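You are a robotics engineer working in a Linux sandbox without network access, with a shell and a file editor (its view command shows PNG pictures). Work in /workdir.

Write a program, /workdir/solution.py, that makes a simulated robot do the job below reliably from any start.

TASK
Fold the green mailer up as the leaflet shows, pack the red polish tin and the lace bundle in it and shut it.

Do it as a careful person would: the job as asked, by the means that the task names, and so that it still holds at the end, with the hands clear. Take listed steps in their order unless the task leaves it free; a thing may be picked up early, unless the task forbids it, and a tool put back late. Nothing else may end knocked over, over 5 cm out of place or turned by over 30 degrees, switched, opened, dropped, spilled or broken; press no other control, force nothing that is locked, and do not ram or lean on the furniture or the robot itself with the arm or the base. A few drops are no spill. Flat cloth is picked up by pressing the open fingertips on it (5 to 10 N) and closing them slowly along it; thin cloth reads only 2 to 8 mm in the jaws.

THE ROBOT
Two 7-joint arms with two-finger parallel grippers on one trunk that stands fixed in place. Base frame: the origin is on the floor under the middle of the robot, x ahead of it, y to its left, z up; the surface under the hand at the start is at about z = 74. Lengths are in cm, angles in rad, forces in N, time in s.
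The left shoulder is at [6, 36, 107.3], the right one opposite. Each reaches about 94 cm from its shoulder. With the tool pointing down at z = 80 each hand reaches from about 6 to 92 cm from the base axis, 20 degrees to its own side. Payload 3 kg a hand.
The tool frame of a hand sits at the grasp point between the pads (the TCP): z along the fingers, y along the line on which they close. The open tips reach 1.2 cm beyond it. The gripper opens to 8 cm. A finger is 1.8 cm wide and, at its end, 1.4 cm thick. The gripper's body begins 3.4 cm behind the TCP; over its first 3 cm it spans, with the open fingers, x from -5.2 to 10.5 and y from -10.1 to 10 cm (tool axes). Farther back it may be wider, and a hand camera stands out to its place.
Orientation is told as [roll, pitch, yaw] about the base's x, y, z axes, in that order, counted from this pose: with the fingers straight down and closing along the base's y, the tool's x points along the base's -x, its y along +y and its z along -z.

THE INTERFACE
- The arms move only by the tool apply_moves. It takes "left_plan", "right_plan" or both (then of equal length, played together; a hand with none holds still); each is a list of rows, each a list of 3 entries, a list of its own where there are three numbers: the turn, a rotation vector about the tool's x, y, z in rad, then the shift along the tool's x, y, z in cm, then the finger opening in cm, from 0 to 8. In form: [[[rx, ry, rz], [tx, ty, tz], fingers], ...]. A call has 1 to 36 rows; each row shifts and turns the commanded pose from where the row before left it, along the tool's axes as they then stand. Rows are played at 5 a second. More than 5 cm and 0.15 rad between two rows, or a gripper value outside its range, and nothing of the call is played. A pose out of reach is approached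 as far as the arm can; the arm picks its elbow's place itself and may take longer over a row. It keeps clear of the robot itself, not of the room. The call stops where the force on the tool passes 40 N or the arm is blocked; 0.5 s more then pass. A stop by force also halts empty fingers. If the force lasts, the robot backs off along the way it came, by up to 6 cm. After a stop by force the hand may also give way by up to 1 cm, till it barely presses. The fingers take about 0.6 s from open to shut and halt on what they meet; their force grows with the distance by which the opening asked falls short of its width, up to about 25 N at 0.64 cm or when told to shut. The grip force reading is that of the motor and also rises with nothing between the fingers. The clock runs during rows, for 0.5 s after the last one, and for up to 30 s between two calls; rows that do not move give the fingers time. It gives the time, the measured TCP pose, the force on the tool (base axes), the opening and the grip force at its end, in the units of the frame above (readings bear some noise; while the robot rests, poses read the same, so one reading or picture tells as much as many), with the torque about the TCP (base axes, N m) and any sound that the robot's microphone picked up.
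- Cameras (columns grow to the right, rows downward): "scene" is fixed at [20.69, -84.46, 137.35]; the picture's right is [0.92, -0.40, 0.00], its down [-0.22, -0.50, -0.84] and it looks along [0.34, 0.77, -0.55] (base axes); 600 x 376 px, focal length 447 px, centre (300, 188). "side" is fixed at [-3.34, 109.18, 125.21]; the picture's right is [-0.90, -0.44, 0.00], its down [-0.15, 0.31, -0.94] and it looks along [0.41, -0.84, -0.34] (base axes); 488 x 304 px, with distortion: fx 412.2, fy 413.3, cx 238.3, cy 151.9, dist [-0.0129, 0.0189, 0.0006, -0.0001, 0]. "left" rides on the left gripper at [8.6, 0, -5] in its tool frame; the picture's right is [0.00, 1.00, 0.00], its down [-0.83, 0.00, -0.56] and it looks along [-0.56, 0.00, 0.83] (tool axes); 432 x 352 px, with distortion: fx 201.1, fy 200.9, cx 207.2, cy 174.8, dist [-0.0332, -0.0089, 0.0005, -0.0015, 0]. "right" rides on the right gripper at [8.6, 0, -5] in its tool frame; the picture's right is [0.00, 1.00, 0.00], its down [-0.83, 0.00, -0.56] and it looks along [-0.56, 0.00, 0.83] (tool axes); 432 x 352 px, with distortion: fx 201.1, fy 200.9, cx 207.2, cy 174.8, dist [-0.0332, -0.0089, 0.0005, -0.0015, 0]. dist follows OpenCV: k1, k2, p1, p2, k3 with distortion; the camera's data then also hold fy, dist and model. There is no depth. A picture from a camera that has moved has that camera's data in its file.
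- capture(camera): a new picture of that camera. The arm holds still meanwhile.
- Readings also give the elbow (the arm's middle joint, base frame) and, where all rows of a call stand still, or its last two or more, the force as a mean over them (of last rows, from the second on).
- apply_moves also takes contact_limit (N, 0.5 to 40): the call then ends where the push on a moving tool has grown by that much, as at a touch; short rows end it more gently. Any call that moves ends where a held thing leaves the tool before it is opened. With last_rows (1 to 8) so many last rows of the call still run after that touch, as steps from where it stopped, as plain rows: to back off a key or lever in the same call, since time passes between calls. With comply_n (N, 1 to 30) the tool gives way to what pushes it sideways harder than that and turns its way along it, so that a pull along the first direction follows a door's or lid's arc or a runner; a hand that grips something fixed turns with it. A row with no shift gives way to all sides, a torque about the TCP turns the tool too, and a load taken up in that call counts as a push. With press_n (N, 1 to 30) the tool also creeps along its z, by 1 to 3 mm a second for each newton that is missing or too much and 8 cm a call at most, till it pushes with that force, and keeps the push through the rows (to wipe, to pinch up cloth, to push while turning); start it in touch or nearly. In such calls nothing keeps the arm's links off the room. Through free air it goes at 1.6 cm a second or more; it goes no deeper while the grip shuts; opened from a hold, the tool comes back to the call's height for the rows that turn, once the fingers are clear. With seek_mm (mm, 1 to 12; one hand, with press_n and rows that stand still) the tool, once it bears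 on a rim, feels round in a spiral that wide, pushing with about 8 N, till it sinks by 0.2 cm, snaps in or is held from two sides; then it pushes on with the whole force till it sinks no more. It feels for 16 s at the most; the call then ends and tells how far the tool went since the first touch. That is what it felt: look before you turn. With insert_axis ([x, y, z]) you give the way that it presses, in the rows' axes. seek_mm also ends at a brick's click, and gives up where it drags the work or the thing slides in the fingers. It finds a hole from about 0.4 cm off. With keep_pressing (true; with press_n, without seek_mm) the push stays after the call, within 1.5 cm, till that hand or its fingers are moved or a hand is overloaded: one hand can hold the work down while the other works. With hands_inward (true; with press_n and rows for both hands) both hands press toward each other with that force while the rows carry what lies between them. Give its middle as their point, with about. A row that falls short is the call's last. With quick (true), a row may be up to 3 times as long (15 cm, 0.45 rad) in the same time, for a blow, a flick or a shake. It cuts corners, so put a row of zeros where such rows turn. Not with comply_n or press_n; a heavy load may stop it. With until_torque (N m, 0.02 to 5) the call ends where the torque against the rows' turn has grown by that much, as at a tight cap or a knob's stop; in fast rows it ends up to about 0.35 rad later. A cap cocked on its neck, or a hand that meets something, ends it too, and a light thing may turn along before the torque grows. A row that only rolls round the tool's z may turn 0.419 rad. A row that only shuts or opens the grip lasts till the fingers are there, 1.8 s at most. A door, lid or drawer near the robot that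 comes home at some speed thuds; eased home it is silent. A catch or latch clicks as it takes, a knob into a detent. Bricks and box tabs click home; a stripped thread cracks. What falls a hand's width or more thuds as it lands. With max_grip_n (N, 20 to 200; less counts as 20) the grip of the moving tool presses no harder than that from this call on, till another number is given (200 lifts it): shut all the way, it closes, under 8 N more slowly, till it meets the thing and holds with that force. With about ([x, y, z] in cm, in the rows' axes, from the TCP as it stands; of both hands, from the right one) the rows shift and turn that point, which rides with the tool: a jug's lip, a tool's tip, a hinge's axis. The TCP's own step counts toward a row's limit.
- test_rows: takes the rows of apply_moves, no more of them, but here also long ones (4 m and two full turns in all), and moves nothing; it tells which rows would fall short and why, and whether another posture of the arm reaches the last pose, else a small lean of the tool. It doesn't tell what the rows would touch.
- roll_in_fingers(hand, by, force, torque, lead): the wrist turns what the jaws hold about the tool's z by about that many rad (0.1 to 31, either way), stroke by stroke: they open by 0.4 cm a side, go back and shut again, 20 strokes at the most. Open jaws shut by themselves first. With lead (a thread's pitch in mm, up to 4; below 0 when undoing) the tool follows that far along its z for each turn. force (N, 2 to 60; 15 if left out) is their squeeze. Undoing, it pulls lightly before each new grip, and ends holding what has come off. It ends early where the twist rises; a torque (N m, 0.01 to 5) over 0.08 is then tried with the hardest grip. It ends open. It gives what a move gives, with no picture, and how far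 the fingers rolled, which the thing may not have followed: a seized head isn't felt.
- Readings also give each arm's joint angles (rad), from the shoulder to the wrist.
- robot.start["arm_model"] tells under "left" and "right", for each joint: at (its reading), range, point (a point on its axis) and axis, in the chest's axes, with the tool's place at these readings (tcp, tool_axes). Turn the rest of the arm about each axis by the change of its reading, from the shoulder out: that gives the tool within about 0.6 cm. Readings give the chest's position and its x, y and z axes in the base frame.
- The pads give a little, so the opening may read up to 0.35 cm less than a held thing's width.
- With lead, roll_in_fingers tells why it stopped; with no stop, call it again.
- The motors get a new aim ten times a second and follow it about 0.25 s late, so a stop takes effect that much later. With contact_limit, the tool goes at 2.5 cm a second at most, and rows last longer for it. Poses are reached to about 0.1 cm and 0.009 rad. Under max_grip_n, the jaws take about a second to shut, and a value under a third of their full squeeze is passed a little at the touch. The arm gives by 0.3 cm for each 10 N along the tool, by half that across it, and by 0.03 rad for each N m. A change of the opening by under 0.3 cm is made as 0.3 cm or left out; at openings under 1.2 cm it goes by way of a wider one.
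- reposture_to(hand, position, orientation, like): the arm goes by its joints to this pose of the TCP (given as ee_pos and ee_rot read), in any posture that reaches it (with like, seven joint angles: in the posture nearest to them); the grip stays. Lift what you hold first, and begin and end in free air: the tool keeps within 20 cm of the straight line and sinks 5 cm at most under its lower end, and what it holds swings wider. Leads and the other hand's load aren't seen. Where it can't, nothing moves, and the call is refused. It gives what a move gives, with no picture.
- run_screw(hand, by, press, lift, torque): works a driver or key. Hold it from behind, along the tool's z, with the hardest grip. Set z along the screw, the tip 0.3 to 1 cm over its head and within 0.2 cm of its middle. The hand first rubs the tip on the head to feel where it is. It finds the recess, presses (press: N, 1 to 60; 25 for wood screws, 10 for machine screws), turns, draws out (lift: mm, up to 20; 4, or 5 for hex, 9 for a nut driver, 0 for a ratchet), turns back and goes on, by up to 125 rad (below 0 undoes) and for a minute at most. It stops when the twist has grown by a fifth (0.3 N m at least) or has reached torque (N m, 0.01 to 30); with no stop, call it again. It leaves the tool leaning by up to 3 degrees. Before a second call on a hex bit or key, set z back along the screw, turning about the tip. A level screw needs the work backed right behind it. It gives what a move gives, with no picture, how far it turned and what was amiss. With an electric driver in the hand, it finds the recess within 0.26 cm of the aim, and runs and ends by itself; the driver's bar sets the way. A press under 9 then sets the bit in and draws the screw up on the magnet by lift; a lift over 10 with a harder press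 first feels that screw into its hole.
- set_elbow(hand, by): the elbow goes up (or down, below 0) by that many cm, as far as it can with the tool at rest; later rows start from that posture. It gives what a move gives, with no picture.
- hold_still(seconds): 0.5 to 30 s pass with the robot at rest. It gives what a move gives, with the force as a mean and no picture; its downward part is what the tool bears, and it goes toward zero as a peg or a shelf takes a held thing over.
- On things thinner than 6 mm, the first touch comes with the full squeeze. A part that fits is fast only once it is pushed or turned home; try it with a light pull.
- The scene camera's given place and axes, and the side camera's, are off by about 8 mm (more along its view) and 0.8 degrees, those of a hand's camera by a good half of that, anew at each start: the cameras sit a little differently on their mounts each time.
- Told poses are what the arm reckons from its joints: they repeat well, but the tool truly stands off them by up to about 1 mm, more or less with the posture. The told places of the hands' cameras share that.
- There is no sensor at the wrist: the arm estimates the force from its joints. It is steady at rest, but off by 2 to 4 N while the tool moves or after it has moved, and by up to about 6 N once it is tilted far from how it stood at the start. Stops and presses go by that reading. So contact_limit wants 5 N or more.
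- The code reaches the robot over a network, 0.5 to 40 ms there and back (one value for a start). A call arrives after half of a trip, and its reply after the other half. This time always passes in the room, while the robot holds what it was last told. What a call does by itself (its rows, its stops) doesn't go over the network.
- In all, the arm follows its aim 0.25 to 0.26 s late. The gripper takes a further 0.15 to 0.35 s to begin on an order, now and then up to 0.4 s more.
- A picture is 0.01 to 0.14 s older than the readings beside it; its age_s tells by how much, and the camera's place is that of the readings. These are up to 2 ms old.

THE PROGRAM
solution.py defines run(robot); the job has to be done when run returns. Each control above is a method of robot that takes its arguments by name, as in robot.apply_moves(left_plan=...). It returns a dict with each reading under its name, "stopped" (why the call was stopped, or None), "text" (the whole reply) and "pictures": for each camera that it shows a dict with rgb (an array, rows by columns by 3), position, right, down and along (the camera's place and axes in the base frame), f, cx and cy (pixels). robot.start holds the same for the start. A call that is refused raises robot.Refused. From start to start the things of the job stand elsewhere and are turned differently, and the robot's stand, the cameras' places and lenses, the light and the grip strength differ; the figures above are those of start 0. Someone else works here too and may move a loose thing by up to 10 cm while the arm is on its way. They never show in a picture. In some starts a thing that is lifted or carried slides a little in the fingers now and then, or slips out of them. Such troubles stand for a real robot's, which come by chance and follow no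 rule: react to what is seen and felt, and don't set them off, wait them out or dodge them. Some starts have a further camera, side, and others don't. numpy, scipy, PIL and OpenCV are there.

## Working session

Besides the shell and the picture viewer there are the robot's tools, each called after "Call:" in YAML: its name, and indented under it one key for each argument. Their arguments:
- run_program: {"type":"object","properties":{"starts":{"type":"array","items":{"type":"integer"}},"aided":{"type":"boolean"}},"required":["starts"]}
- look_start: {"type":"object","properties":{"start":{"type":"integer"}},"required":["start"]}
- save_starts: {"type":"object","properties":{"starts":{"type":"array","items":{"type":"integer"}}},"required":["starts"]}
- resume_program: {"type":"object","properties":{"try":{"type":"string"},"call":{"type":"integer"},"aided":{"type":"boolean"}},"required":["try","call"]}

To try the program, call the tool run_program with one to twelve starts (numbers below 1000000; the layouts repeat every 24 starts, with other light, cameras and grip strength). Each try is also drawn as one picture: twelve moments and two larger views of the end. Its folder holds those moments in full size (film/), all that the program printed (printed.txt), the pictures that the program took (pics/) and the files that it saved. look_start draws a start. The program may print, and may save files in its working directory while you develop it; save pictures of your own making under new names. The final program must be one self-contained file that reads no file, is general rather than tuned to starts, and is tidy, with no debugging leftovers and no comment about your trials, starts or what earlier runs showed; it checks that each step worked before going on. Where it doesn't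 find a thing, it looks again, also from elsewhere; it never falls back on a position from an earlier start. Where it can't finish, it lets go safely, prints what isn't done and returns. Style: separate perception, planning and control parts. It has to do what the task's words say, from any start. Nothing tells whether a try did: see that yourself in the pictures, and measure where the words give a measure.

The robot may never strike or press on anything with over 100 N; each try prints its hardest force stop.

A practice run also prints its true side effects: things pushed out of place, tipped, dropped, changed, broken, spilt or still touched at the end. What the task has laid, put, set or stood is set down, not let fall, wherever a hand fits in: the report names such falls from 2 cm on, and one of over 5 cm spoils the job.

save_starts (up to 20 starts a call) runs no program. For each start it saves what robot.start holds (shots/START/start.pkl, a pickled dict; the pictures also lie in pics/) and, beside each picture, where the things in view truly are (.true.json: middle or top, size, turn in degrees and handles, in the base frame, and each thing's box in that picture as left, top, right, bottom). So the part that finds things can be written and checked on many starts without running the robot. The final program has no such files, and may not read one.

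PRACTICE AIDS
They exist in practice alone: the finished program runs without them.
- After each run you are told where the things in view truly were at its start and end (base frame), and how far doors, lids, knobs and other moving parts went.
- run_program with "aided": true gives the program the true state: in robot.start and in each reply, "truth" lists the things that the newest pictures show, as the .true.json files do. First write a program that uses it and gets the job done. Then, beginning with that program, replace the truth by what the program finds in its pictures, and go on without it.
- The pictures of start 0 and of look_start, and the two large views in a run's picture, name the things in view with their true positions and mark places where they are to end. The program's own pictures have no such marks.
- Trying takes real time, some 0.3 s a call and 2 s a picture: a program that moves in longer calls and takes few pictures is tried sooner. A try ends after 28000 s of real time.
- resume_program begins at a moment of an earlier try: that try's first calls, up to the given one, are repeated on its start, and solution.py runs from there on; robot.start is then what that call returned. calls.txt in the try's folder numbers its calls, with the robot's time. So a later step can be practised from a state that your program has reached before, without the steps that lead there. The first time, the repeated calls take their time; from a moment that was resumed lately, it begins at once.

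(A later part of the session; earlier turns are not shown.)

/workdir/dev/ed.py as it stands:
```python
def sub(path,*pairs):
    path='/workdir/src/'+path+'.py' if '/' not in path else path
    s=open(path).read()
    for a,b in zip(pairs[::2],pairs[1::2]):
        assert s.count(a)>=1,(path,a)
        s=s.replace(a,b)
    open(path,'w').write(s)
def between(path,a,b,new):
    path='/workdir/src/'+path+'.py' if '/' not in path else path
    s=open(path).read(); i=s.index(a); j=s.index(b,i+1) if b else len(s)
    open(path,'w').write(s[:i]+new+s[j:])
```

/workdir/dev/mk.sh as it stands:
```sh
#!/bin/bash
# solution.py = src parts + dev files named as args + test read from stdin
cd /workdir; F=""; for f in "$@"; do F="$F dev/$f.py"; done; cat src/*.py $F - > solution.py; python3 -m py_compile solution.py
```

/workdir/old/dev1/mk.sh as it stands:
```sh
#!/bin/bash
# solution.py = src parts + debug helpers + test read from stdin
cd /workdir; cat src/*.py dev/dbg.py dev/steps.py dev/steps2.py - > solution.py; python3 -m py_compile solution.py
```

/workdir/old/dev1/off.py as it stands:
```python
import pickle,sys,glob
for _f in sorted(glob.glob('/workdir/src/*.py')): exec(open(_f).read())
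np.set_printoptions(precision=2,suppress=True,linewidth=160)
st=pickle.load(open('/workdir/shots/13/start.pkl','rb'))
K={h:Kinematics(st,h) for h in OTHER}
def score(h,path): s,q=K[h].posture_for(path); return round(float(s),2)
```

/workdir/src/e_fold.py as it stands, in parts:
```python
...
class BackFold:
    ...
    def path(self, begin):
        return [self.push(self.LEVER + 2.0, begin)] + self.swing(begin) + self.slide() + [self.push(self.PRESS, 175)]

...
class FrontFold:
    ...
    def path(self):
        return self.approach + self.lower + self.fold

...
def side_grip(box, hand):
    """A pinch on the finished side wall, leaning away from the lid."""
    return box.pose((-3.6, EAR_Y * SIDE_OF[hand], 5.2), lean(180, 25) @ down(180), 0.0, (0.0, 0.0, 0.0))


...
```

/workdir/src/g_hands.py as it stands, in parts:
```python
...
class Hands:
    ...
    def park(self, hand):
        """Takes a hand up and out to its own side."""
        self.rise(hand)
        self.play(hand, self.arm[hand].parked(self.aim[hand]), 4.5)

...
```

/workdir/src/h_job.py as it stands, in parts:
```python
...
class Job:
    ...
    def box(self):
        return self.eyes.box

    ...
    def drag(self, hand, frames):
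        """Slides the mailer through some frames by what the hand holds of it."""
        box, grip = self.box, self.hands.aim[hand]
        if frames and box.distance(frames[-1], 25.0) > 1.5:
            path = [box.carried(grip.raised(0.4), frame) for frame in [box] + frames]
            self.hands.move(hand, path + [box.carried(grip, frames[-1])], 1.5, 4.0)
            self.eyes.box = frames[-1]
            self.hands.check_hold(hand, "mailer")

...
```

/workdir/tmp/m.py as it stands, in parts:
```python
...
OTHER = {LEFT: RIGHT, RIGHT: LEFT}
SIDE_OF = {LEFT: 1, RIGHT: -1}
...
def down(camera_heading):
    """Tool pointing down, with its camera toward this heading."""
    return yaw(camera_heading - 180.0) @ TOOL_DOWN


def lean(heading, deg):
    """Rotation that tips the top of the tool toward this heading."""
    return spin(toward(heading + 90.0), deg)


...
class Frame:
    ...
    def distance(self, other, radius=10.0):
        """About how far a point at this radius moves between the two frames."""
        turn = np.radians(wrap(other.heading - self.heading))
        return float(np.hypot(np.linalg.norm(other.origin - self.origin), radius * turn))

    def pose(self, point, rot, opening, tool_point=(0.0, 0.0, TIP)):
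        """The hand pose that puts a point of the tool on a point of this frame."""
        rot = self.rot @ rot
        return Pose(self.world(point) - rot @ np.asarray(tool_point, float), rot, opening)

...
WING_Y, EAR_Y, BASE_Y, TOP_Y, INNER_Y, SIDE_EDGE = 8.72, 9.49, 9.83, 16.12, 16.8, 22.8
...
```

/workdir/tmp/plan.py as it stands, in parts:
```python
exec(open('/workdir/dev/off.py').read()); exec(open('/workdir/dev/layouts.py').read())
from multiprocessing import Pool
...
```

```bash
cd /workdir && export OMP_NUM_THREADS=1 && cat > tmp/e.py <<'E'
import sys; sys.path.insert(0,'/workdir/dev')
from ed import *
sub('e_fold',
'''    """A pinch on the finished side wall, leaning away from the lid."""
    return box.pose((-3.6, EAR_Y * SIDE_OF[hand], 5.2), lean(180, 25) @ down(180), 0.0, (0.0, 0.0, 0.0))''',
'''    """A pinch on the finished side wall, leaning away from the lid and just clear of the front wall."""
    return box.pose((-2.9, EAR_Y * SIDE_OF[hand], 5.2), lean(180, 27) @ down(180), 0.0, (0.0, 0.0, 0.0))''')
sub('h_job',
'''        if frames and box.distance(frames[-1], 25.0) > 1.5:
''','''        if frames and box.distance(frames[-1], 25.0) > 1.5:
            self.hands.park(OTHER[hand])
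''')
E
python3 tmp/e.py && dev/mk.sh tr <<< "TRIES=4" && mkdir -p bak/src_i && cp src/* bak/src_i/; cat tmp/plan.py | head -30; time python3 tmp/plan.py 2>&1 | tail -26 | cut -c1-200
```

```text
exec(open('/workdir/dev/off.py').read()); exec(open('/workdir/dev/layouts.py').read())
from multiprocessing import Pool
fs=lambda f:'(%.0f,%.0f,%.0f)'%(*f.origin[:2],f.heading)
def f(s):
    t=time.time(); T=truth(s); m=T['green mailer']; box=Frame(*m['centre'][:2],wrap(m['yaw']+90)); P=Planner(K,true_site(s)); out='%d %s'%(s,fs(box)); places={}; p=box
    try:
        for stg in STAGES:
            q=p; p=places[stg]=P.place(stg,p); out+=(' %s:%s'%(str(stg)[:2],fs(p)) if p is not q else '')+('[%.2f]'%e if (e:=P.ease(STAGES[stg][0](p)))<.25 else '')
        b=box; t1=time.time(); first=None
        for k in range(7):
            way,r=P.next_haul(b,places['stroke'],{},[]); out+=' %s%d/%d/%d>%s'%(*way,fs(r[-1]) if r[-1].distance(places['stroke'])>.1 else ''); first=first or ([b]+r,way); b=r[-1]
            if b.distance(places['stroke'])<.1 and way[:3]==(RIGHT,-1,180): break
        out+=' {%.0fs}'%(time.time()-t1)
        del places['closing']; busy=P.busy_points(first[0],places,{BACK:0},first[1])
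        for n in ('red polish tin','lace bundle'):
            c=np.array(T[n]['centre']); nm=TIN if 'tin' in n else LACE; pl=Frame(*c[:2],180 if nm==TIN else 180+wrap(2*(T[n]['yaw']-180))/2)
            if np.linalg.norm(busy-c[:2],axis=1).min()<RADIUS[nm]+2.5: spot=P.parking(nm,pl,busy,places['packing'],footprint(box,{},8)); out+=' ->(%.0f,%.0f)%.2f'%(*spot[:2],P.transfer(nm,pl,lambda h,g:parking_way(spot,g),False)[0]); pl=Frame(*spot[:2],pl.heading)
            o=OFFSET[nm]; out+=' %.2f%s'%P.transfer(nm,pl,lambda h,g:packing_way(places['packing'],nm,SIDE_OF[h],g,o),True)[:2]
    except Failure as e: out+=' FAIL '+str(e)
    return out+' %.0fs'%(time.time()-t)
with Pool() as P:
    for r in P.imap(f,[int(a) for a in sys.argv[1:]] or range(24)): print(r.replace("'",'').replace('right','R').replace('left','L').replace(', ',','))
0 (45,11,18) fr:(39,4,17) ba:(45,7,32) 1:(53,8,2) -1:(50,5,-3) cl:(50,23,-8)[0.23] R-1/180/-90> {0s} ->(61,42)0.73 0.42L ->(49,-39)0.42 0.52R 53s
1 (36,15,-11) st:(42,7,32) fr:(36,1,22) ba:(42,7,32) 1:(53,8,-3) -1:(50,8,-8) pa:(53,8,2) cl:(47,-4,-13)[0.22] R-1/180/-90> {1s} ->(46,54)0.60 0.59L 0.00None 37s
2 (38,-9,20) st:(45,7,32) fr:(39,4,17) ba:(45,7,32) 1:(53,8,2) -1:(53,5,2) cl:(53,23,-8) R-1/180/-90> {0s} ->(40,45)0.46 0.45L ->(37,-45)0.35 0.46R 45s
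3 (49,1,-15) st:(45,7,32) fr:(39,4,17) ba:(45,7,32) 1:(53,8,2) -1:(50,5,-3) cl:(47,-4,-13) R-1/180/-90> {1s} ->(40,45)0.62 0.45L 0.56R 44s
4 (59,7,21) st:(54,7,42) fr:(54,7,22) ba:(54,7,47) 1:(53,8,2) -1:(56,8,2) R-1/180/-90> {1s} 0.54L ->(58,-36)0.52 0.45R 12s
5 (41,-3,-26) st:(45,7,32) fr:(42,7,27) 1:(53,8,2) -1:(53,8,7) cl:(47,5,-3) L1/0/-90>(51,7,17) R-1/180/-90> {4s} ->(64,39)0.65 0.31L ->(43,-36)0.47 0.35R 19s
6 (60,6,-17) st:(45,7,32) fr:(45,7,27) ba:(45,7,32) 1:(53,8,2) -1:(53,8,7) cl:(50,11,-3) R-1/180/-90> {1s} ->(43,48)0.33 0.43L ->(58,-36)0.59 0.48R 10s
7 (51,-6,-16) st:(45,7,32) fr:(45,7,37) 1:(53,8,2) -1:(53,8,7) cl:(50,11,-3) R-1/180/-90> {1s} ->(37,48)0.49 0.27L 0.00None 11s
8 (36,13,1) st:(42,7,27) fr:(39,1,12) ba:(42,7,32) 1:(53,8,-3) -1:(47,8,-3) pa:(53,8,2) cl:(53,29,-3)[0.25] R-1/180/-90> {1s} ->(64,39)0.47 0.45L ->(46,-39)0.62 0.37R 105s
9 (57,-2,-71) st:(45,7,32) fr:(42,7,27) 1:(53,8,2) -1:(53,8,7) cl:(47,5,-3) R-1/0/-90>(51,7,32) R-1/180/-90> {3s} ->(37,51)0.61 0.39L 0.41R 16s
10 (41,-2,7) st:(42,7,27) fr:(39,13,42) 1:(53,8,2) -1:(50,8,-8) pa:(53,8,2) cl:(53,20,2)[0.23] R-1/180/-90> {1s} ->(46,48)0.68 0.60L ->(40,-42)0.48 0.45R 21s
11 (63,10,-95) st:(48,7,32) fr:(48,7,22) ba:(48,7,37) 1:(53,8,2) -1:(53,8,7) cl:(50,8,-3) R-1/0/-90>(54,7,-28) R-1/180/-90> {62s} ->(46,48)0.61 0.50L 0.58R 71s
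12 (41,-6,-33) st:(45,7,32) fr:(42,7,27) 1:(53,8,2) -1:(53,8,7) cl:(53,17,-3) L1/0/-90>(51,-1,32) R-1/180/-90> {3s} ->(61,42)0.68 0.28L ->(40,-39)0.41 0.58R 21s
13 (51,9,7) st:(45,7,32) fr:(45,7,22) ba:(45,7,32) 1:(53,8,2) -1:(53,8,7) cl:(47,5,-3) R-1/180/-90> {1s} ->(61,42)0.54 0.28L ->(46,-36)0.66 0.45R 14s
14 (52,14,-18) st:(48,7,32) fr:(45,7,32) 1:(53,8,2) -1:(53,8,7) cl:(50,8,-3) R-1/0/-90> R-1/180/-90> {1s} ->(46,48)0.44 0.50L ->(58,-36)0.54 0.47R 10s
15 (61,-3,42) st:(48,7,32) fr:(48,7,27) ba:(48,7,37) 1:(53,8,2) -1:(53,8,7) cl:(53,8,-3) L1/0/-90>(54,-1,32) R-1/180/-90> {3s} ->(64,39)0.49 0.31L ->(55,-36)0.47 0.71R 12s
16 (45,4,-15) st:(39,7,12)[0.25] fr:(36,-2,7)[0.19] ba:(45,13,32) 1:(53,8,2) -1:(44,29,2)[0.13] pa:(53,8,2) cl:(53,26,-3)[0.15] R-1/180/-90> {0s} ->(40,48)0.27 0.46L ->(40,-45)0.33 0.28R 99s
17 (58,5,66) st:(45,7,32) fr:(42,7,22) 1:(53,8,2) -1:(53,8,7) cl:(44,2,-3) L1/0/-90>(51,-1,32) R-1/180/-90> {16s} ->(37,48)0.62 0.27L ->(55,-36)0.41 0.71R 41s
18 (44,-13,-8) st:(45,7,32) fr:(39,4,17) ba:(45,7,32) 1:(53,8,2) -1:(50,5,-3) cl:(50,23,-18)[0.18] R-1/180/-90> {1s} ->(67,36)0.45 0.48L ->(49,-51)0.61 0.59R 59s
19 (45,-11,121) st:(45,7,32) fr:(45,7,27) ba:(45,7,32) 1:(53,8,2) -1:(53,8,7) cl:(53,11,2) L-1/0/-90>(40,7,32) R-1/180/-90> {1s} ->(43,48)0.51 0.43L 0.66R 10s
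20 (52,-9,119) st:(45,7,32) fr:(45,7,27) ba:(45,7,32) 1:(53,8,2) -1:(53,8,7) cl:(47,5,-3) L-1/0/-90>(40,7,32) R-1/180/-90> {12s} ->(67,39)0.70 0.28L ->(55,-36)0.47 0.71R 28s
21 (55,10,153) st:(42,7,27) fr:(39,1,17) ba:(42,7,32) 1:(53,8,-3) -1:(47,8,-3) pa:(53,8,2) cl:(53,29,-3)[0.22] L-1/0/-90> R-1/180/-90> {1s} ->(61,48)0.62 0.44L 0.29R 87s
22 (54,1,7) st:(48,7,32) fr:(48,7,17) ba:(48,7,37) 1:(53,8,2) -1:(53,8,7) cl:(50,2,-8) R-1/180/-90> {0s} ->(64,39)0.66 0.31L 0.25R 14s
23 (45,2,115) st:(45,7,32) fr:(42,10,37) 1:(53,8,2) -1:(53,8,7) cl:(53,17,-3) L-1/0/-90>(40,7,32) R-1/180/-90> {1s} ->(40,48)0.30 0.31L ->(40,-36)0.52 0.47R 16s
real	7m24.667s
user	14m7.140s
sys	0m0.122s
```

Call:
run_program:
  starts: [98,99,100,101,102,103,104,105,106,107,108,109]
  aided: true

```text
start 98: the program ran to its end; ended at 1030 s after 592 calls; force stops 0; side effects: none; picture: runs/093_start98/film.png
truly, at the start (base frame, cm): green mailer middle [37.9, -9.0, 74.1], turned -70.0 degrees; red polish tin middle [40.4, 20.0, 75.0], turned -69.0 degrees; green mailer inside top [38.3, -8.9, 74.3], turned -70.0 degrees; lace bundle middle [43.0, -40.1, 74.8], turned -10.0 degrees; green mailer left lid wing middle [50.6, 7.3, 74.1], turned to 0.0 degrees (shut 90.0, open 0.0); green mailer left back ear middle [42.0, 5.2, 74.1], turned to 0.0 degrees (shut 90.0, open 0.0); green mailer lid middle [54.3, -3.1, 74.1], turned to -0.0 degrees (shut 90.0, open 0.0); green mailer back wall middle [46.2, -6.0, 74.1], turned to -0.0 degrees (shut 90.0, open 0.0); green mailer left outer wall middle [33.5, 3.2, 74.1], turned to -0.0 degrees (shut 90.0, open 0.0); green mailer left wall top middle [32.3, 6.5, 74.1], turned to 0.0 degrees (shut 90.0, open 0.0);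 green mailer tuck flap middle [62.1, -0.3, 74.1], turned to -0.0 degrees (shut 90.0, open 0.0); green mailer left inner wall middle [31.1, 9.7, 74.1], turned to 0.0 degrees (shut 90.0, open 0.0); leaflet middle [72.3, -36.6, 87.3], turned -109.0 degrees; green mailer right inner wall middle [44.7, -27.8, 74.1], turned to 0.0 degrees (shut 90.0, open 0.0); green mailer right lid wing middle [58.1, -13.5, 74.1], turned to 0.0 degrees (shut 90.0, open 0.0); green mailer left front ear middle [25.7, -0.7, 74.1], turned to -0.0 degrees (shut 90.0, open 0.0)
truly, at the end (base frame, cm): green mailer middle [52.5, 22.8, 74.1], turned -97.0 degrees; red polish tin middle [51.1, 26.1, 75.3], turned -74.0 degrees; green mailer inside top [52.9, 22.8, 74.3], turned -97.0 degrees; lace bundle middle [52.2, 19.6, 75.1], turned -159.0 degrees; green mailer left wall top middle [53.6, 32.3, 80.5], turned to 87.0 degrees (shut 90.0, open 0.0); green mailer left front ear middle [50.5, 32.6, 77.2], turned to 89.5 degrees (shut 90.0, open 0.0); green mailer left lid wing middle [53.6, 31.3, 77.9], turned to 92.3 degrees (shut 90.0, open 0.0); green mailer left outer wall middle [53.7, 32.6, 77.3], turned to 89.6 degrees (shut 90.0, open 0.0); green mailer left inner wall middle [53.6, 31.9, 77.4], turned to 92.4 degrees (shut 90.0, open 0.0); green mailer lid middle [52.5, 22.8, 80.2], turned to 91.3 degrees (shut 90.0, open 0.0); green mailer left back ear middle [56.7, 31.9, 77.1], turned to 89.5 degrees (shut 90.0, open 0.0); green mailer front wall middle [46.8, 23.5, 77.3], turned to 89.2 degrees (shut 90.0, open 0.0); green mailer tuck flap middle [47.1, 23.5, 77.2], turned to 88.3 degrees (shut 90.0, open 0.0); leaflet middle [72.3, -36.6, 87.3], turned -109.0 degrees; green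 mailer back wall middle [58.0, 22.1, 77.3], turned to 91.1 degrees (shut 90.0, open 0.0); green mailer right wall top middle [51.3, 13.4, 80.5], turned to 87.2 degrees (shut 90.0, open 0.0)
truly, parts that move: green mailer left lid wing turns from 90 (shut) to 0 (open) degrees: 0 at the start, 0 to 172 on the way, 92.3 at the end; green mailer left back ear turns from 90 (shut) to 0 (open) degrees: 0 at the start, -67.5 to 152.6 on the way, 89.5 at the end; green mailer lid turns from 90 (shut) to 0 (open) degrees: -0 at the start, -1.1 to 91.3 on the way, 91.3 at the end; green mailer back wall turns from 90 (shut) to 0 (open) degrees: -0 at the start, -0.4 to 160.5 on the way, 91.1 at the end; green mailer left outer wall turns from 90 (shut) to 0 (open) degrees: -0 at the start, -2.3 to 90.5 on the way, 89.6 at the end; green mailer left wall top turns from 90 (shut) to 0 (open) degrees: 0 at the start, -0.4 to 89.8 on the way, 87 at the end; green mailer tuck flap turns from 90 (shut) to 0 (open) degrees: -0 at the start, -0 to 107.9 on the way, 88.3 at the end; green mailer left inner wall turns from 90 (shut) to 0 (open) degrees: 0 at the start, -0.3 to 123.2 on the way, 92.4 at the end

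start 99: the program ran to its end; ended at 1023 s after 590 calls; force stops 0; side effects: none; picture: runs/093_start99/film.png
truly, at the start (base frame, cm): green mailer middle [48.9, 0.7, 74.1], turned -105.0 degrees; red polish tin middle [37.0, 31.4, 75.0], turned 75.0 degrees; green mailer inside top [49.3, 0.6, 74.3], turned -105.0 degrees; lace bundle middle [39.7, -38.5, 74.8], turned 166.0 degrees; green mailer left inner wall middle [54.2, 19.9, 74.1], turned to 0.0 degrees (shut 90.0, open 0.0); leaflet middle [76.3, -37.6, 87.3], turned -89.0 degrees; green mailer left back ear middle [60.4, 10.0, 74.1], turned to 0.0 degrees (shut 90.0, open 0.0); green mailer left wall top middle [53.3, 16.6, 74.1], turned to 0.0 degrees (shut 90.0, open 0.0); green mailer left lid wing middle [68.7, 6.7, 74.1], turned to 0.0 degrees (shut 90.0, open 0.0); green mailer left outer wall middle [52.4, 13.2, 74.1], turned to -0.0 degrees (shut 90.0, open 0.0); green mailer right lid wing middle [62.9, -14.5, 74.1], turned to 0.0 degrees (shut 90.0, open 0.0); green mailer right back ear middle [54.1, -13.1, 74.1], turned to 0.0 degrees (shut 90.0, open 0.0); green mailer left front ear middle [43.7, 14.6, 74.1], turned to -0.0 degrees (shut 90.0, open 0.0); green mailer right inner wall middle [43.7, -18.5, 74.1], turned to 0.0 degrees (shut 90.0, open 0.0); green mailer right wall top middle [44.6, -15.2, 74.1], turned to 0.0 degrees (shut 90.0, open 0.0); green mailer back wall middle [57.4, -1.6, 74.1], turned to -0.0 degrees (shut 90.0, open 0.0)
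truly, at the end (base frame, cm): green mailer middle [46.9, -4.0, 74.1], turned -103.0 degrees; red polish tin middle [46.3, -0.4, 75.3], turned 64.0 degrees; green mailer inside top [47.3, -4.1, 74.3], turned -103.0 degrees; lace bundle middle [46.5, -7.0, 75.1], turned 16.0 degrees; green mailer right wall top middle [44.8, -13.3, 80.5], turned to 85.9 degrees (shut 90.0, open 0.0); green mailer right outer wall middle [44.7, -13.6, 77.3], turned to 89.6 degrees (shut 90.0, open 0.0); green mailer right back ear middle [47.8, -14.0, 77.1], turned to 89.5 degrees (shut 90.0, open 0.0); green mailer right lid wing middle [45.1, -12.4, 77.9], turned to 92.7 degrees (shut 90.0, open 0.0); leaflet middle [76.3, -37.6, 87.3], turned -89.0 degrees; green mailer right inner wall middle [44.8, -12.9, 77.4], turned to 93.4 degrees (shut 90.0, open 0.0); green mailer right front ear middle [41.7, -12.6, 77.2], turned to 89.5 degrees (shut 90.0, open 0.0)
truly, parts that move: green mailer left inner wall turns from 90 (shut) to 0 (open) degrees: 0 at the start, -0.2 to 123 on the way, 91.3 at the end; green mailer left back ear turns from 90 (shut) to 0 (open) degrees: 0 at the start, -60.2 to 152.5 on the way, 89.5 at the end; green mailer left wall top turns from 90 (shut) to 0 (open) degrees: 0 at the start, -0.1 to 91 on the way, 88 at the end; green mailer left lid wing turns from 90 (shut) to 0 (open) degrees: 0 at the start, 0 to 172 on the way, 93 at the end; green mailer left outer wall turns from 90 (shut) to 0 (open) degrees: -0 at the start, -1.8 to 90.5 on the way, 89.6 at the end; green mailer right lid wing turns from 90 (shut) to 0 (open) degrees: 0 at the start, 0 to 172 on the way, 92.7 at the end; green mailer right back ear turns from 90 (shut) to 0 (open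) degrees: 0 at the start, -60.2 to 161.5 on the way, 89.5 at the end; green mailer left front ear turns from 90 (shut) to 0 (open) degrees: -0 at the start, -0 to 160 on the way, 89.5 at the end

start 100: the program ran to its end; ended at 950 s after 542 calls; force stops 0; side effects: none; picture: runs/093_start100/film.png
truly, at the start (base frame, cm): green mailer middle [58.8, 7.1, 74.1], turned -69.0 degrees; red polish tin middle [69.5, 38.4, 75.0], turned 158.0 degrees; green mailer inside top [59.1, 7.3, 74.3], turned -69.0 degrees; lace bundle middle [57.2, -29.5, 74.8], turned -106.0 degrees; green mailer left wall top middle [53.0, 22.6, 74.1], turned to 0.0 degrees (shut 90.0, open 0.0); green mailer left outer wall middle [54.2, 19.3, 74.1], turned to -0.0 degrees (shut 90.0, open 0.0); green mailer left inner wall middle [51.8, 25.8, 74.1], turned to 0.0 degrees (shut 90.0, open 0.0); green mailer left front ear middle [46.4, 15.3, 74.1], turned to -0.0 degrees (shut 90.0, open 0.0); green mailer left back ear middle [62.7, 21.4, 74.1], turned to 0.0 degrees (shut 90.0, open 0.0); green mailer front wall middle [50.5, 4.1, 74.1], turned to 0.0 degrees (shut 90.0, open 0.0); green mailer left lid wing middle [71.3, 23.6, 74.1], turned to 0.0 degrees (shut 90.0, open 0.0); green mailer back wall middle [67.0, 10.2, 74.1], turned to -0.0 degrees (shut 90.0, open 0.0); green mailer right front ear middle [54.9, -7.1, 74.1], turned to -0.0 degrees (shut 90.0, open 0.0); green mailer right inner wall middle [65.7, -11.5, 74.1], turned to 0.0 degrees (shut 90.0, open 0.0); green mailer right wall top middle [64.5, -8.3, 74.1], turned to 0.0 degrees (shut 90.0, open 0.0); green mailer lid middle [75.1, 13.3, 74.1], turned to -0.0 degrees (shut 90.0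, open 0.0)
truly, at the end (base frame, cm): green mailer middle [55.6, 7.5, 74.1], turned -87.0 degrees; red polish tin middle [54.0, 10.6, 75.3], turned 161.0 degrees; green mailer inside top [56.0, 7.5, 74.3], turned -87.0 degrees; lace bundle middle [56.1, 4.7, 75.1], turned -148.0 degrees; green mailer left wall top middle [55.2, 17.0, 80.5], turned to 86.9 degrees (shut 90.0, open 0.0); green mailer left front ear middle [52.0, 16.9, 77.2], turned to 89.5 degrees (shut 90.0, open 0.0); green mailer left outer wall middle [55.2, 17.4, 77.3], turned to 89.6 degrees (shut 90.0, open 0.0); green mailer left lid wing middle [55.4, 16.1, 77.9], turned to 92.2 degrees (shut 90.0, open 0.0); green mailer left inner wall middle [55.2, 16.7, 77.4], turned to 92.4 degrees (shut 90.0, open 0.0); green mailer left back ear middle [58.3, 17.2, 77.1], turned to 89.5 degrees (shut 90.0, open 0.0)
truly, parts that move: green mailer left wall top turns from 90 (shut) to 0 (open) degrees: 0 at the start, -0.1 to 89.9 on the way, 86.9 at the end; green mailer left outer wall turns from 90 (shut) to 0 (open) degrees: -0 at the start, -1.7 to 90.5 on the way, 89.6 at the end; green mailer left inner wall turns from 90 (shut) to 0 (open) degrees: 0 at the start, 0 to 126.1 on the way, 92.4 at the end; green mailer left front ear turns from 90 (shut) to 0 (open) degrees: -0 at the start, -0 to 163.5 on the way, 89.5 at the end; green mailer left back ear turns from 90 (shut) to 0 (open) degrees: 0 at the start, -63.9 to 151.2 on the way, 89.5 at the end; green mailer front wall turns from 90 (shut) to 0 (open) degrees: 0 at the start, 0 to 90.2 on the way, 89.4 at the end; green mailer left lid wing turns from 90 (shut) to 0 (open) degrees: 0 at the start, 0 to 172 on the way, 92.2 at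 the end; green mailer back wall turns from 90 (shut) to 0 (open) degrees: -0 at the start, -0.4 to 159.5 on the way, 90.9 at the end

start 101: the program ran to its end; ended at 1035 s after 620 calls; force stops 0; side effects: none; picture: runs/093_start101/film.png
truly, at the start (base frame, cm): green mailer middle [41.1, -2.9, 74.1], turned -116.0 degrees; red polish tin middle [60.8, 14.4, 75.0], turned -146.0 degrees; green mailer inside top [41.5, -3.0, 74.3], turned -116.0 degrees; lace bundle middle [43.9, -31.8, 74.8], turned 168.0 degrees; green mailer right lid wing middle [51.9, -20.5, 74.1], turned to 0.0 degrees (shut 90.0, open 0.0); green mailer right back ear middle [43.6, -17.4, 74.1], turned to 0.0 degrees (shut 90.0, open 0.0); green mailer right inner wall middle [32.3, -20.7, 74.1], turned to 0.0 degrees (shut 90.0, open 0.0); green mailer right wall top middle [33.8, -17.7, 74.1], turned to 0.0 degrees (shut 90.0, open 0.0); green mailer tuck flap middle [64.2, -14.2, 74.1], turned to -0.0 degrees (shut 90.0, open 0.0); green mailer lid middle [56.8, -10.6, 74.1], turned to -0.0 degrees (shut 90.0, open 0.0); green mailer right outer wall middle [35.4, -14.5, 74.1], turned to -0.0 degrees (shut 90.0, open 0.0); green mailer left inner wall middle [49.9, 15.0, 74.1], turned to 0.0 degrees (shut 90.0, open 0.0); green mailer left wall top middle [48.4, 11.9, 74.1], turned to 0.0 degrees (shut 90.0, open 0.0); green mailer back wall middle [49.0, -6.8, 74.1], turned to -0.0 degrees (shut 90.0, open 0.0); leaflet middle [84.5, -31.3, 87.3], turned -88.0 degrees; green mailer left back ear middle [54.2, 4.1, 74.1], turned to 0.0 degrees (shut 90.0, open 0.0)
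truly, at the end (base frame, cm): green mailer middle [46.4, 5.0, 74.1], turned -91.0 degrees; red polish tin middle [45.1, 8.6, 75.3], turned 168.0 degrees; green mailer inside top [46.8, 5.0, 74.3], turned -91.0 degrees; lace bundle middle [46.4, 2.1, 75.1], turned -153.0 degrees; green mailer left wall top middle [46.6, 14.5, 80.5], turned to 88.0 degrees (shut 90.0, open 0.0); green mailer left outer wall middle [46.6, 14.9, 77.3], turned to 89.6 degrees (shut 90.0, open 0.0); green mailer left front ear middle [43.5, 14.6, 77.2], turned to 89.5 degrees (shut 90.0, open 0.0); green mailer left lid wing middle [46.7, 13.6, 77.9], turned to 92.4 degrees (shut 90.0, open 0.0); green mailer left inner wall middle [46.6, 14.2, 77.4], turned to 91.3 degrees (shut 90.0, open 0.0); green mailer left back ear middle [49.7, 14.5, 77.1], turned to 89.5 degrees (shut 90.0, open 0.0)
truly, parts that move: green mailer right lid wing turns from 90 (shut) to 0 (open) degrees: 0 at the start, 0 to 172 on the way, 94.6 at the end; green mailer right back ear turns from 90 (shut) to 0 (open) degrees: 0 at the start, -62.3 to 163.4 on the way, 89.5 at the end; green mailer right inner wall turns from 90 (shut) to 0 (open) degrees: 0 at the start, 0 to 132.2 on the way, 92.2 at the end; green mailer right wall top turns from 90 (shut) to 0 (open) degrees: 0 at the start, -0.2 to 90.7 on the way, 87.1 at the end; green mailer tuck flap turns from 90 (shut) to 0 (open) degrees: -0 at the start, -0 to 109.7 on the way, 88.1 at the end; green mailer lid turns from 90 (shut) to 0 (open) degrees: -0 at the start, -1 to 91.5 on the way, 91.5 at the end; green mailer right outer wall turns from 90 (shut) to 0 (open) degrees: -0 at the start, -8.2 to 90.5 on the way, 89.6 at the end; green mailer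 left inner wall turns from 90 (shut) to 0 (open) degrees: 0 at the start, 0 to 123.9 on the way, 91.3 at the end

start 102: the program ran to its end; ended at 1062 s after 629 calls; force stops 0; side effects: wm laces was dropped, not set down; lace bundle was let fall 9 cm into its place; picture: runs/093_start102/film.png
truly, at the start (base frame, cm): green mailer middle [60.2, 6.4, 74.1], turned -107.0 degrees; red polish tin middle [39.2, 31.8, 75.0], turned 134.0 degrees; green mailer inside top [60.6, 6.3, 74.3], turned -107.0 degrees; lace bundle middle [63.4, -25.1, 74.8], turned -164.0 degrees; green mailer right inner wall middle [54.5, -12.6, 74.1], turned to 0.0 degrees (shut 90.0, open 0.0); green mailer right wall top middle [55.5, -9.4, 74.1], turned to 0.0 degrees (shut 90.0, open 0.0); green mailer right back ear middle [65.1, -7.5, 74.1], turned to 0.0 degrees (shut 90.0, open 0.0); green mailer left front ear middle [55.4, 20.4, 74.1], turned to -0.0 degrees (shut 90.0, open 0.0); green mailer right outer wall middle [56.5, -6.0, 74.1], turned to -0.0 degrees (shut 90.0, open 0.0); green mailer right lid wing middle [73.8, -9.2, 74.1], turned to 0.0 degrees (shut 90.0, open 0.0); green mailer left inner wall middle [65.9, 25.5, 74.1], turned to 0.0 degrees (shut 90.0, open 0.0); leaflet middle [84.1, -40.2, 87.3], turned -96.0 degrees; green mailer left wall top middle [65.0, 22.2, 74.1], turned to 0.0 degrees (shut 90.0, open 0.0); green mailer left outer wall middle [64.0, 18.9, 74.1], turned to -0.0 degrees (shut 90.0, open 0.0); green mailer right front ear middle [48.5, -2.6, 74.1], turned to -0.0 degrees (shut 90.0, open 0.0); green mailer front wall middle [51.8, 9.0, 74.1], turned to 0.0 degrees (shut 90.0, open 0.0)
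truly, at the end (base frame, cm): green mailer middle [49.8, 11.2, 74.1], turned -92.0 degrees; red polish tin middle [48.6, 14.6, 75.3], turned 133.0 degrees; green mailer inside top [50.2, 11.2, 74.3], turned -92.0 degrees; lace bundle middle [49.2, 8.9, 75.1], turned -150.0 degrees; green mailer left wall top middle [50.3, 20.7, 80.5], turned to 88.1 degrees (shut 90.0, open 0.0); green mailer left lid wing middle [50.0, 19.8, 78.8], turned to 92.5 degrees (shut 90.0, open 0.0); green mailer left outer wall middle [50.3, 21.0, 77.3], turned to 89.6 degrees (shut 90.0, open 0.0); green mailer left front ear middle [47.1, 20.8, 77.2], turned to 89.5 degrees (shut 90.0, open 0.0); green mailer left inner wall middle [50.2, 20.3, 77.4], turned to 91.3 degrees (shut 90.0, open 0.0); green mailer left back ear middle [53.3, 20.6, 77.1], turned to 89.5 degrees (shut 90.0, open 0.0); green mailer lid middle [49.9, 11.2, 81.1], turned to 82.4 degrees (shut 90.0, open 0.0); green mailer tuck flap middle [44.5, 11.4, 78.9], turned to 96.5 degrees (shut 90.0, open 0.0); green mailer front wall middle [44.2, 11.4, 77.3], turned to 89.8 degrees (shut 90.0, open 0.0)
truly, parts that move: green mailer right inner wall turns from 90 (shut) to 0 (open) degrees: 0 at the start, 0 to 132 on the way, 92.6 at the end; green mailer right wall top turns from 90 (shut) to 0 (open) degrees: 0 at the start, -0.2 to 91.1 on the way, 86.8 at the end; green mailer right back ear turns from 90 (shut) to 0 (open) degrees: 0 at the start, -57.4 to 162.5 on the way, 89.5 at the end; green mailer left front ear turns from 90 (shut) to 0 (open) degrees: -0 at the start, -0 to 162.1 on the way, 89.5 at the end; green mailer right outer wall turns from 90 (shut) to 0 (open) degrees: -0 at the start,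 -12.2 to 90.5 on the way, 89.6 at the end; green mailer right lid wing turns from 90 (shut) to 0 (open) degrees: 0 at the start, 0 to 172 on the way, 92.8 at the end; green mailer left inner wall turns from 90 (shut) to 0 (open) degrees: 0 at the start, -0.1 to 123.9 on the way, 91.3 at the end; green mailer left wall top turns from 90 (shut) to 0 (open) degrees: 0 at the start, -0.1 to 90.7 on the way, 88.1 at the end

start 103: the program ran to its end; ended at 1005 s after 592 calls; force stops 0; side effects: none; picture: runs/093_start103/film.png
truly, at the start (base frame, cm): green mailer middle [51.4, -6.1, 74.1], turned -106.0 degrees; red polish tin middle [32.7, 30.9, 75.0], turned -167.0 degrees; green mailer inside top [51.8, -6.3, 74.3], turned -106.0 degrees; lace bundle middle [31.3, -23.5, 74.8], turned -19.0 degrees; green mailer right back ear middle [56.4, -20.1, 74.1], turned to 0.0 degrees (shut 90.0, open 0.0); green mailer right lid wing middle [65.1, -21.6, 74.1], turned to 0.0 degrees (shut 90.0, open 0.0); green mailer right wall top middle [46.8, -22.0, 74.1], turned to 0.0 degrees (shut 90.0, open 0.0); green mailer right inner wall middle [45.9, -25.3, 74.1], turned to 0.0 degrees (shut 90.0, open 0.0); green mailer right outer wall middle [47.8, -18.6, 74.1], turned to -0.0 degrees (shut 90.0, open 0.0); green mailer back wall middle [59.9, -8.6, 74.1], turned to -0.0 degrees (shut 90.0, open 0.0); green mailer lid middle [68.2, -11.0, 74.1], turned to -0.0 degrees (shut 90.0, open 0.0); leaflet middle [72.3, -48.1, 87.3], turned -106.0 degrees; green mailer right front ear middle [39.7, -15.2, 74.1], turned to -0.0 degrees (shut 90.0, open 0.0); green mailer tuck flap middle [76.1, -13.3, 74.1], turned to -0.0 degrees (shut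 90.0, open 0.0); green mailer left inner wall middle [57.0, 13.0, 74.1], turned to 0.0 degrees (shut 90.0, open 0.0); green mailer left wall top middle [56.0, 9.7, 74.1], turned to 0.0 degrees (shut 90.0, open 0.0)
truly, at the end (base frame, cm): green mailer middle [49.8, 10.9, 74.1], turned -92.0 degrees; red polish tin middle [48.6, 14.5, 75.3], turned -78.0 degrees; green mailer inside top [50.2, 10.9, 74.3], turned -92.0 degrees; lace bundle middle [49.8, 8.0, 75.1], turned -154.0 degrees; green mailer left wall top middle [50.1, 20.4, 80.5], turned to 88.1 degrees (shut 90.0, open 0.0); green mailer left outer wall middle [50.1, 20.7, 77.3], turned to 89.6 degrees (shut 90.0, open 0.0); green mailer left front ear middle [47.0, 20.5, 77.2], turned to 89.5 degrees (shut 90.0, open 0.0); green mailer left lid wing middle [50.2, 19.5, 77.9], turned to 91.7 degrees (shut 90.0, open 0.0); green mailer left inner wall middle [50.1, 20.0, 77.4], turned to 91.3 degrees (shut 90.0, open 0.0); green mailer left back ear middle [53.2, 20.3, 77.1], turned to 89.5 degrees (shut 90.0, open 0.0); leaflet middle [72.3, -48.1, 87.3], turned -106.0 degrees; green mailer lid middle [49.9, 10.9, 80.2], turned to 91.4 degrees (shut 90.0, open 0.0)
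truly, parts that move: green mailer right back ear turns from 90 (shut) to 0 (open) degrees: 0 at the start, -68.9 to 162.8 on the way, 89.5 at the end; green mailer right lid wing turns from 90 (shut) to 0 (open) degrees: 0 at the start, 0 to 172 on the way, 92.4 at the end; green mailer right wall top turns from 90 (shut) to 0 (open) degrees: 0 at the start, -0.2 to 90.7 on the way, 87.5 at the end; green mailer right inner wall turns from 90 (shut) to 0 (open) degrees: 0 at the start, 0 to 129.8 on the way, 91.9 at the end; green mailer right outer wall turns from 90 (shut) to 0 (open) degrees: -0 at the start, -12.5 to 90.5 on the way, 89.6 at the end; green mailer back wall turns from 90 (shut) to 0 (open) degrees: -0 at the start, -0.4 to 160.7 on the way, 91 at the end; green mailer lid turns from 90 (shut) to 0 (open) degrees: -0 at the start, -1.3 to 91.4 on the way, 91.4 at the end; green mailer right front ear turns from 90 (shut) to 0 (open) degrees: -0 at the start, -1.3 to 162.9 on the way, 89.5 at the end

start 104: the program ran to its end; ended at 1005 s after 594 calls; force stops 1, the hardest at 40 N; side effects: none; picture: runs/093_start104/film.png
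truly, at the start (base frame, cm): green mailer middle [36.2, 13.1, 74.1], turned -89.0 degrees; red polish tin middle [54.9, 34.0, 75.0], turned -155.0 degrees; green mailer inside top [36.6, 13.1, 74.3], turned -89.0 degrees; lace bundle middle [46.4, -27.3, 74.8], turned -149.0 degrees; green mailer right back ear middle [45.1, 1.3, 74.1], turned to 0.0 degrees (shut 90.0, open 0.0); green mailer right lid wing middle [53.9, 2.4, 74.1], turned to 0.0 degrees (shut 90.0, open 0.0); green mailer right wall top middle [36.5, -3.4, 74.1], turned to 0.0 degrees (shut 90.0, open 0.0); green mailer right inner wall middle [36.5, -6.8, 74.1], turned to 0.0 degrees (shut 90.0, open 0.0); green mailer right outer wall middle [36.4, 0.1, 74.1], turned to -0.0 degrees (shut 90.0, open 0.0); green mailer back wall middle [45.0, 13.3, 74.1], turned to -0.0 degrees (shut 90.0, open 0.0); green mailer lid middle [53.6, 13.4, 74.1], turned to -0.0 degrees (shut 90.0, open 0.0); green mailer left inner wall middle [35.9, 33.0, 74.1], turned to 0.0 degrees (shut 90.0, open 0.0); green mailer left back ear middle [44.7, 25.2, 74.1], turned to 0.0 degrees (shut 90.0, open 0.0); green mailer left lid wing middle [53.5, 24.4, 74.1], turned to 0.0 degrees (shut 90.0, open 0.0); green mailer left wall top middle [35.9, 29.6, 74.1], turned to 0.0 degrees (shut 90.0, open 0.0); green mailer right front ear middle [27.7, 1.0, 74.1], turned to -0.0 degrees (shut 90.0, open 0.0)
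truly, at the end (base frame, cm): green mailer middle [52.4, 29.1, 74.1], turned -92.0 degrees; red polish tin middle [51.1, 32.5, 75.3], turned -155.0 degrees; green mailer inside top [52.8, 29.1, 74.3], turned -92.0 degrees; lace bundle middle [52.5, 26.0, 75.1], turned -154.0 degrees; green mailer left wall top middle [52.7, 38.6, 80.5], turned to 87.6 degrees (shut 90.0, open 0.0); green mailer left lid wing middle [52.8, 37.7, 77.9], turned to 93.3 degrees (shut 90.0, open 0.0); green mailer lid middle [52.5, 29.1, 80.2], turned to 91.4 degrees (shut 90.0, open 0.0); green mailer left front ear middle [49.6, 38.7, 77.2], turned to 89.5 degrees (shut 90.0, open 0.0); green mailer left outer wall middle [52.8, 39.0, 77.3], turned to 89.6 degrees (shut 90.0, open 0.0); green mailer left inner wall middle [52.7, 38.2, 77.4], turned to 91.8 degrees (shut 90.0, open 0.0); green mailer left back ear middle [55.8, 38.5, 77.1], turned to 89.5 degrees (shut 90.0, open 0.0); green mailer front wall middle [46.7, 29.3, 77.3], turned to 89.4 degrees (shut 90.0, open 0.0); green mailer tuck flap middle [47.0, 29.3, 77.2], turned to 88.2 degrees (shut 90.0, open 0.0); green mailer back wall middle [58.0, 28.9, 77.3], turned to 91.0 degrees (shut 90.0, open 0.0); green mailer right wall top middle [52.1, 19.6, 80.5], turned to 87.3 degrees (shut 90.0, open 0.0); green mailer right lid wing middle [52.3, 20.5, 77.9], turned to 92.0 degrees (shut 90.0, open 0.0)
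truly, parts that move: green mailer right back ear turns from 90 (shut) to 0 (open) degrees: 0 at the start, -61.4 to 159.6 on the way, 89.5 at the end; green mailer right lid wing turns from 90 (shut) to 0 (open) degrees: 0 at the start, 0 to 172 on the way, 92 at the end; green mailer right wall top turns from 90 (shut) to 0 (open) degrees: 0 at the start, -0.4 to 90.5 on the way, 87.3 at the end; green mailer right inner wall turns from 90 (shut) to 0 (open) degrees: 0 at the start, 0 to 133.6 on the way, 92.1 at the end; green mailer right outer wall turns from 90 (shut) to 0 (open) degrees: -0 at the start, -0.4 to 90.5 on the way, 89.6 at the end; green mailer back wall turns from 90 (shut) to 0 (open) degrees: -0 at the start, -0.3 to 158.9 on the way, 91 at the end; green mailer lid turns from 90 (shut) to 0 (open) degrees: -0 at the start, -0.8 to 91.5 on the way, 91.4 at the end; green mailer left inner wall turns from 90 (shut) to 0 (open) degrees: 0 at the start, -0.2 to 128.3 on the way, 91.8 at the end

start 105: the program ran to its end; ended at 1058 s after 612 calls; force stops 0; side effects: none; picture: runs/093_start105/film.png
truly, at the start (base frame, cm): green mailer middle [56.8, -2.3, 74.1], turned -161.0 degrees; red polish tin middle [35.7, 28.0, 75.0], turned 171.0 degrees; green mailer inside top [56.9, -2.6, 74.3], turned -161.0 degrees; lace bundle middle [46.5, -35.4, 74.8], turned -51.0 degrees; green mailer left front ear middle [65.3, 9.9, 74.1], turned to -0.0 degrees (shut 90.0, open 0.0); green mailer front wall middle [53.9, 6.0, 74.1], turned to 0.0 degrees (shut 90.0, open 0.0); green mailer left outer wall middle [69.1, 2.0, 74.1], turned to -0.0 degrees (shut 90.0, open 0.0); green mailer left wall top middle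 [72.4, 3.2, 74.1], turned to 0.0 degrees (shut 90.0, open 0.0); green mailer tuck flap middle [65.2, -26.6, 74.1], turned to -0.0 degrees (shut 90.0, open 0.0); green mailer left inner wall middle [75.6, 4.3, 74.1], turned to 0.0 degrees (shut 90.0, open 0.0); green mailer right lid wing middle [52.1, -22.4, 74.1], turned to 0.0 degrees (shut 90.0, open 0.0); green mailer lid middle [62.5, -18.7, 74.1], turned to -0.0 degrees (shut 90.0, open 0.0); leaflet middle [83.0, -41.0, 87.3], turned -90.0 degrees; green mailer right back ear middle [48.3, -14.4, 74.1], turned to 0.0 degrees (shut 90.0, open 0.0); green mailer back wall middle [59.7, -10.6, 74.1], turned to -0.0 degrees (shut 90.0, open 0.0); green mailer left lid wing middle [72.9, -15.2, 74.1], turned to 0.0 degrees (shut 90.0, open 0.0)
truly, at the end (base frame, cm): green mailer middle [46.7, 4.9, 74.1], turned -93.0 degrees; red polish tin middle [45.4, 8.4, 75.3], turned 174.0 degrees; green mailer inside top [47.1, 4.9, 74.3], turned -93.0 degrees; lace bundle middle [46.7, 2.0, 75.1], turned 25.0 degrees; green mailer left wall top middle [47.2, 14.4, 80.5], turned to 87.6 degrees (shut 90.0, open 0.0); green mailer left outer wall middle [47.2, 14.7, 77.3], turned to 89.6 degrees (shut 90.0, open 0.0); green mailer left front ear middle [44.0, 14.6, 77.2], turned to 89.5 degrees (shut 90.0, open 0.0); green mailer left inner wall middle [47.2, 14.0, 77.4], turned to 91.7 degrees (shut 90.0, open 0.0); green mailer left lid wing middle [47.3, 13.4, 77.9], turned to 93.7 degrees (shut 90.0, open 0.0); green mailer left back ear middle [50.3, 14.2, 77.1], turned to 89.5 degrees (shut 90.0, open 0.0)
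truly, parts that move: green mailer left front ear turns from 90 (shut) to 0 (open) degrees: -0 at the start, -0 to 163.9 on the way, 89.5 at the end; green mailer front wall turns from 90 (shut) to 0 (open) degrees: 0 at the start, 0 to 89.9 on the way, 89.5 at the end; green mailer left outer wall turns from 90 (shut) to 0 (open) degrees: -0 at the start, -2 to 90.5 on the way, 89.6 at the end; green mailer left wall top turns from 90 (shut) to 0 (open) degrees: 0 at the start, -0.1 to 90.4 on the way, 87.6 at the end; green mailer tuck flap turns from 90 (shut) to 0 (open) degrees: -0 at the start, -0.2 to 107.2 on the way, 88.1 at the end; green mailer left inner wall turns from 90 (shut) to 0 (open) degrees: 0 at the start, -0.1 to 123 on the way, 91.7 at the end; green mailer right lid wing turns from 90 (shut) to 0 (open) degrees: 0 at the start, 0 to 172 on the way, 92.1 at the end; green mailer lid turns from 90 (shut) to 0 (open) degrees: -0 at the start, -0.6 to 91.5 on the way, 91.5 at the end

start 106: the program ran to its end; ended at 1021 s after 595 calls; force stops 0; side effects: none; picture: runs/093_start106/film.png
truly, at the start (base frame, cm): green mailer middle [41.2, -2.3, 74.1], turned -83.0 degrees; red polish tin middle [48.1, 31.0, 75.0], turned -94.0 degrees; green mailer inside top [41.6, -2.3, 74.3], turned -83.0 degrees; lace bundle middle [47.3, -33.5, 74.8], turned 84.0 degrees; green mailer right inner wall middle [43.6, -22.1, 74.1], turned to 0.0 degrees (shut 90.0, open 0.0); green mailer left lid wing middle [57.1, 10.8, 74.1], turned to 0.0 degrees (shut 90.0, open 0.0); green mailer right wall top middle [43.2, -18.7, 74.1], turned to 0.0 degrees (shut 90.0, open 0.0); green mailer right back ear middle [51.3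, -13.2, 74.1], turned to 0.0 degrees (shut 90.0, open 0.0); green mailer right outer wall middle [42.8, -15.2, 74.1], turned to -0.0 degrees (shut 90.0, open 0.0); leaflet middle [69.7, -42.1, 87.3], turned -92.0 degrees; green mailer left back ear middle [48.2, 10.6, 74.1], turned to 0.0 degrees (shut 90.0, open 0.0); green mailer right lid wing middle [59.9, -11.1, 74.1], turned to 0.0 degrees (shut 90.0, open 0.0); green mailer right front ear middle [34.1, -15.3, 74.1], turned to -0.0 degrees (shut 90.0, open 0.0); green mailer left inner wall middle [38.7, 17.4, 74.1], turned to 0.0 degrees (shut 90.0, open 0.0); green mailer tuck flap middle [66.7, 0.9, 74.1], turned to -0.0 degrees (shut 90.0, open 0.0); green mailer left wall top middle [39.1, 14.0, 74.1], turned to 0.0 degrees (shut 90.0, open 0.0)
truly, at the end (base frame, cm): green mailer middle [49.5, 20.2, 74.1], turned -103.0 degrees; red polish tin middle [48.8, 23.9, 75.3], turned -107.0 degrees; green mailer inside top [49.9, 20.1, 74.3], turned -103.0 degrees; lace bundle middle [49.0, 17.2, 75.1], turned 16.0 degrees; green mailer left wall top middle [51.6, 29.5, 80.5], turned to 87.4 degrees (shut 90.0, open 0.0); green mailer left front ear middle [48.5, 30.2, 77.2], turned to 89.5 degrees (shut 90.0, open 0.0); green mailer left lid wing middle [51.5, 28.6, 77.9], turned to 91.9 degrees (shut 90.0, open 0.0); green mailer left outer wall middle [51.7, 29.8, 77.3], turned to 89.6 degrees (shut 90.0, open 0.0); green mailer left inner wall middle [51.5, 29.1, 77.4], turned to 91.9 degrees (shut 90.0, open 0.0); green mailer left back ear middle [54.6, 28.8, 77.1], turned to 89.5 degrees (shut 90.0, open 0.0); green mailer lid middle [49.5, 20.2, 80.2], turned to 91.2 degrees (shut 90.0, open 0.0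); leaflet middle [69.7, -42.1, 87.3], turned -92.0 degrees; green mailer front wall middle [43.9, 21.5, 77.3], turned to 89.2 degrees (shut 90.0, open 0.0); green mailer tuck flap middle [44.2, 21.4, 77.2], turned to 88.4 degrees (shut 90.0, open 0.0); green mailer back wall middle [54.9, 19.0, 77.3], turned to 91.2 degrees (shut 90.0, open 0.0); green mailer right wall top middle [47.4, 10.9, 80.5], turned to 87.0 degrees (shut 90.0, open 0.0)
truly, parts that move: green mailer right inner wall turns from 90 (shut) to 0 (open) degrees: 0 at the start, 0 to 133.8 on the way, 92.3 at the end; green mailer left lid wing turns from 90 (shut) to 0 (open) degrees: 0 at the start, 0 to 172 on the way, 91.9 at the end; green mailer right wall top turns from 90 (shut) to 0 (open) degrees: 0 at the start, -0.2 to 90.5 on the way, 87 at the end; green mailer right back ear turns from 90 (shut) to 0 (open) degrees: 0 at the start, -53 to 162.9 on the way, 89.5 at the end; green mailer right outer wall turns from 90 (shut) to 0 (open) degrees: -0 at the start, -0.7 to 90.5 on the way, 89.6 at the end; green mailer left back ear turns from 90 (shut) to 0 (open) degrees: 0 at the start, -53 to 151.6 on the way, 89.5 at the end; green mailer right lid wing turns from 90 (shut) to 0 (open) degrees: 0 at the start, 0 to 172 on the way, 91.9 at the end; green mailer right front ear turns from 90 (shut) to 0 (open) degrees: -0 at the start, -1.3 to 164.5 on the way, 89.5 at the end

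start 107: the program ran to its end; ended at 1202 s after 691 calls; force stops 0; side effects: none; picture: runs/093_start107/film.png
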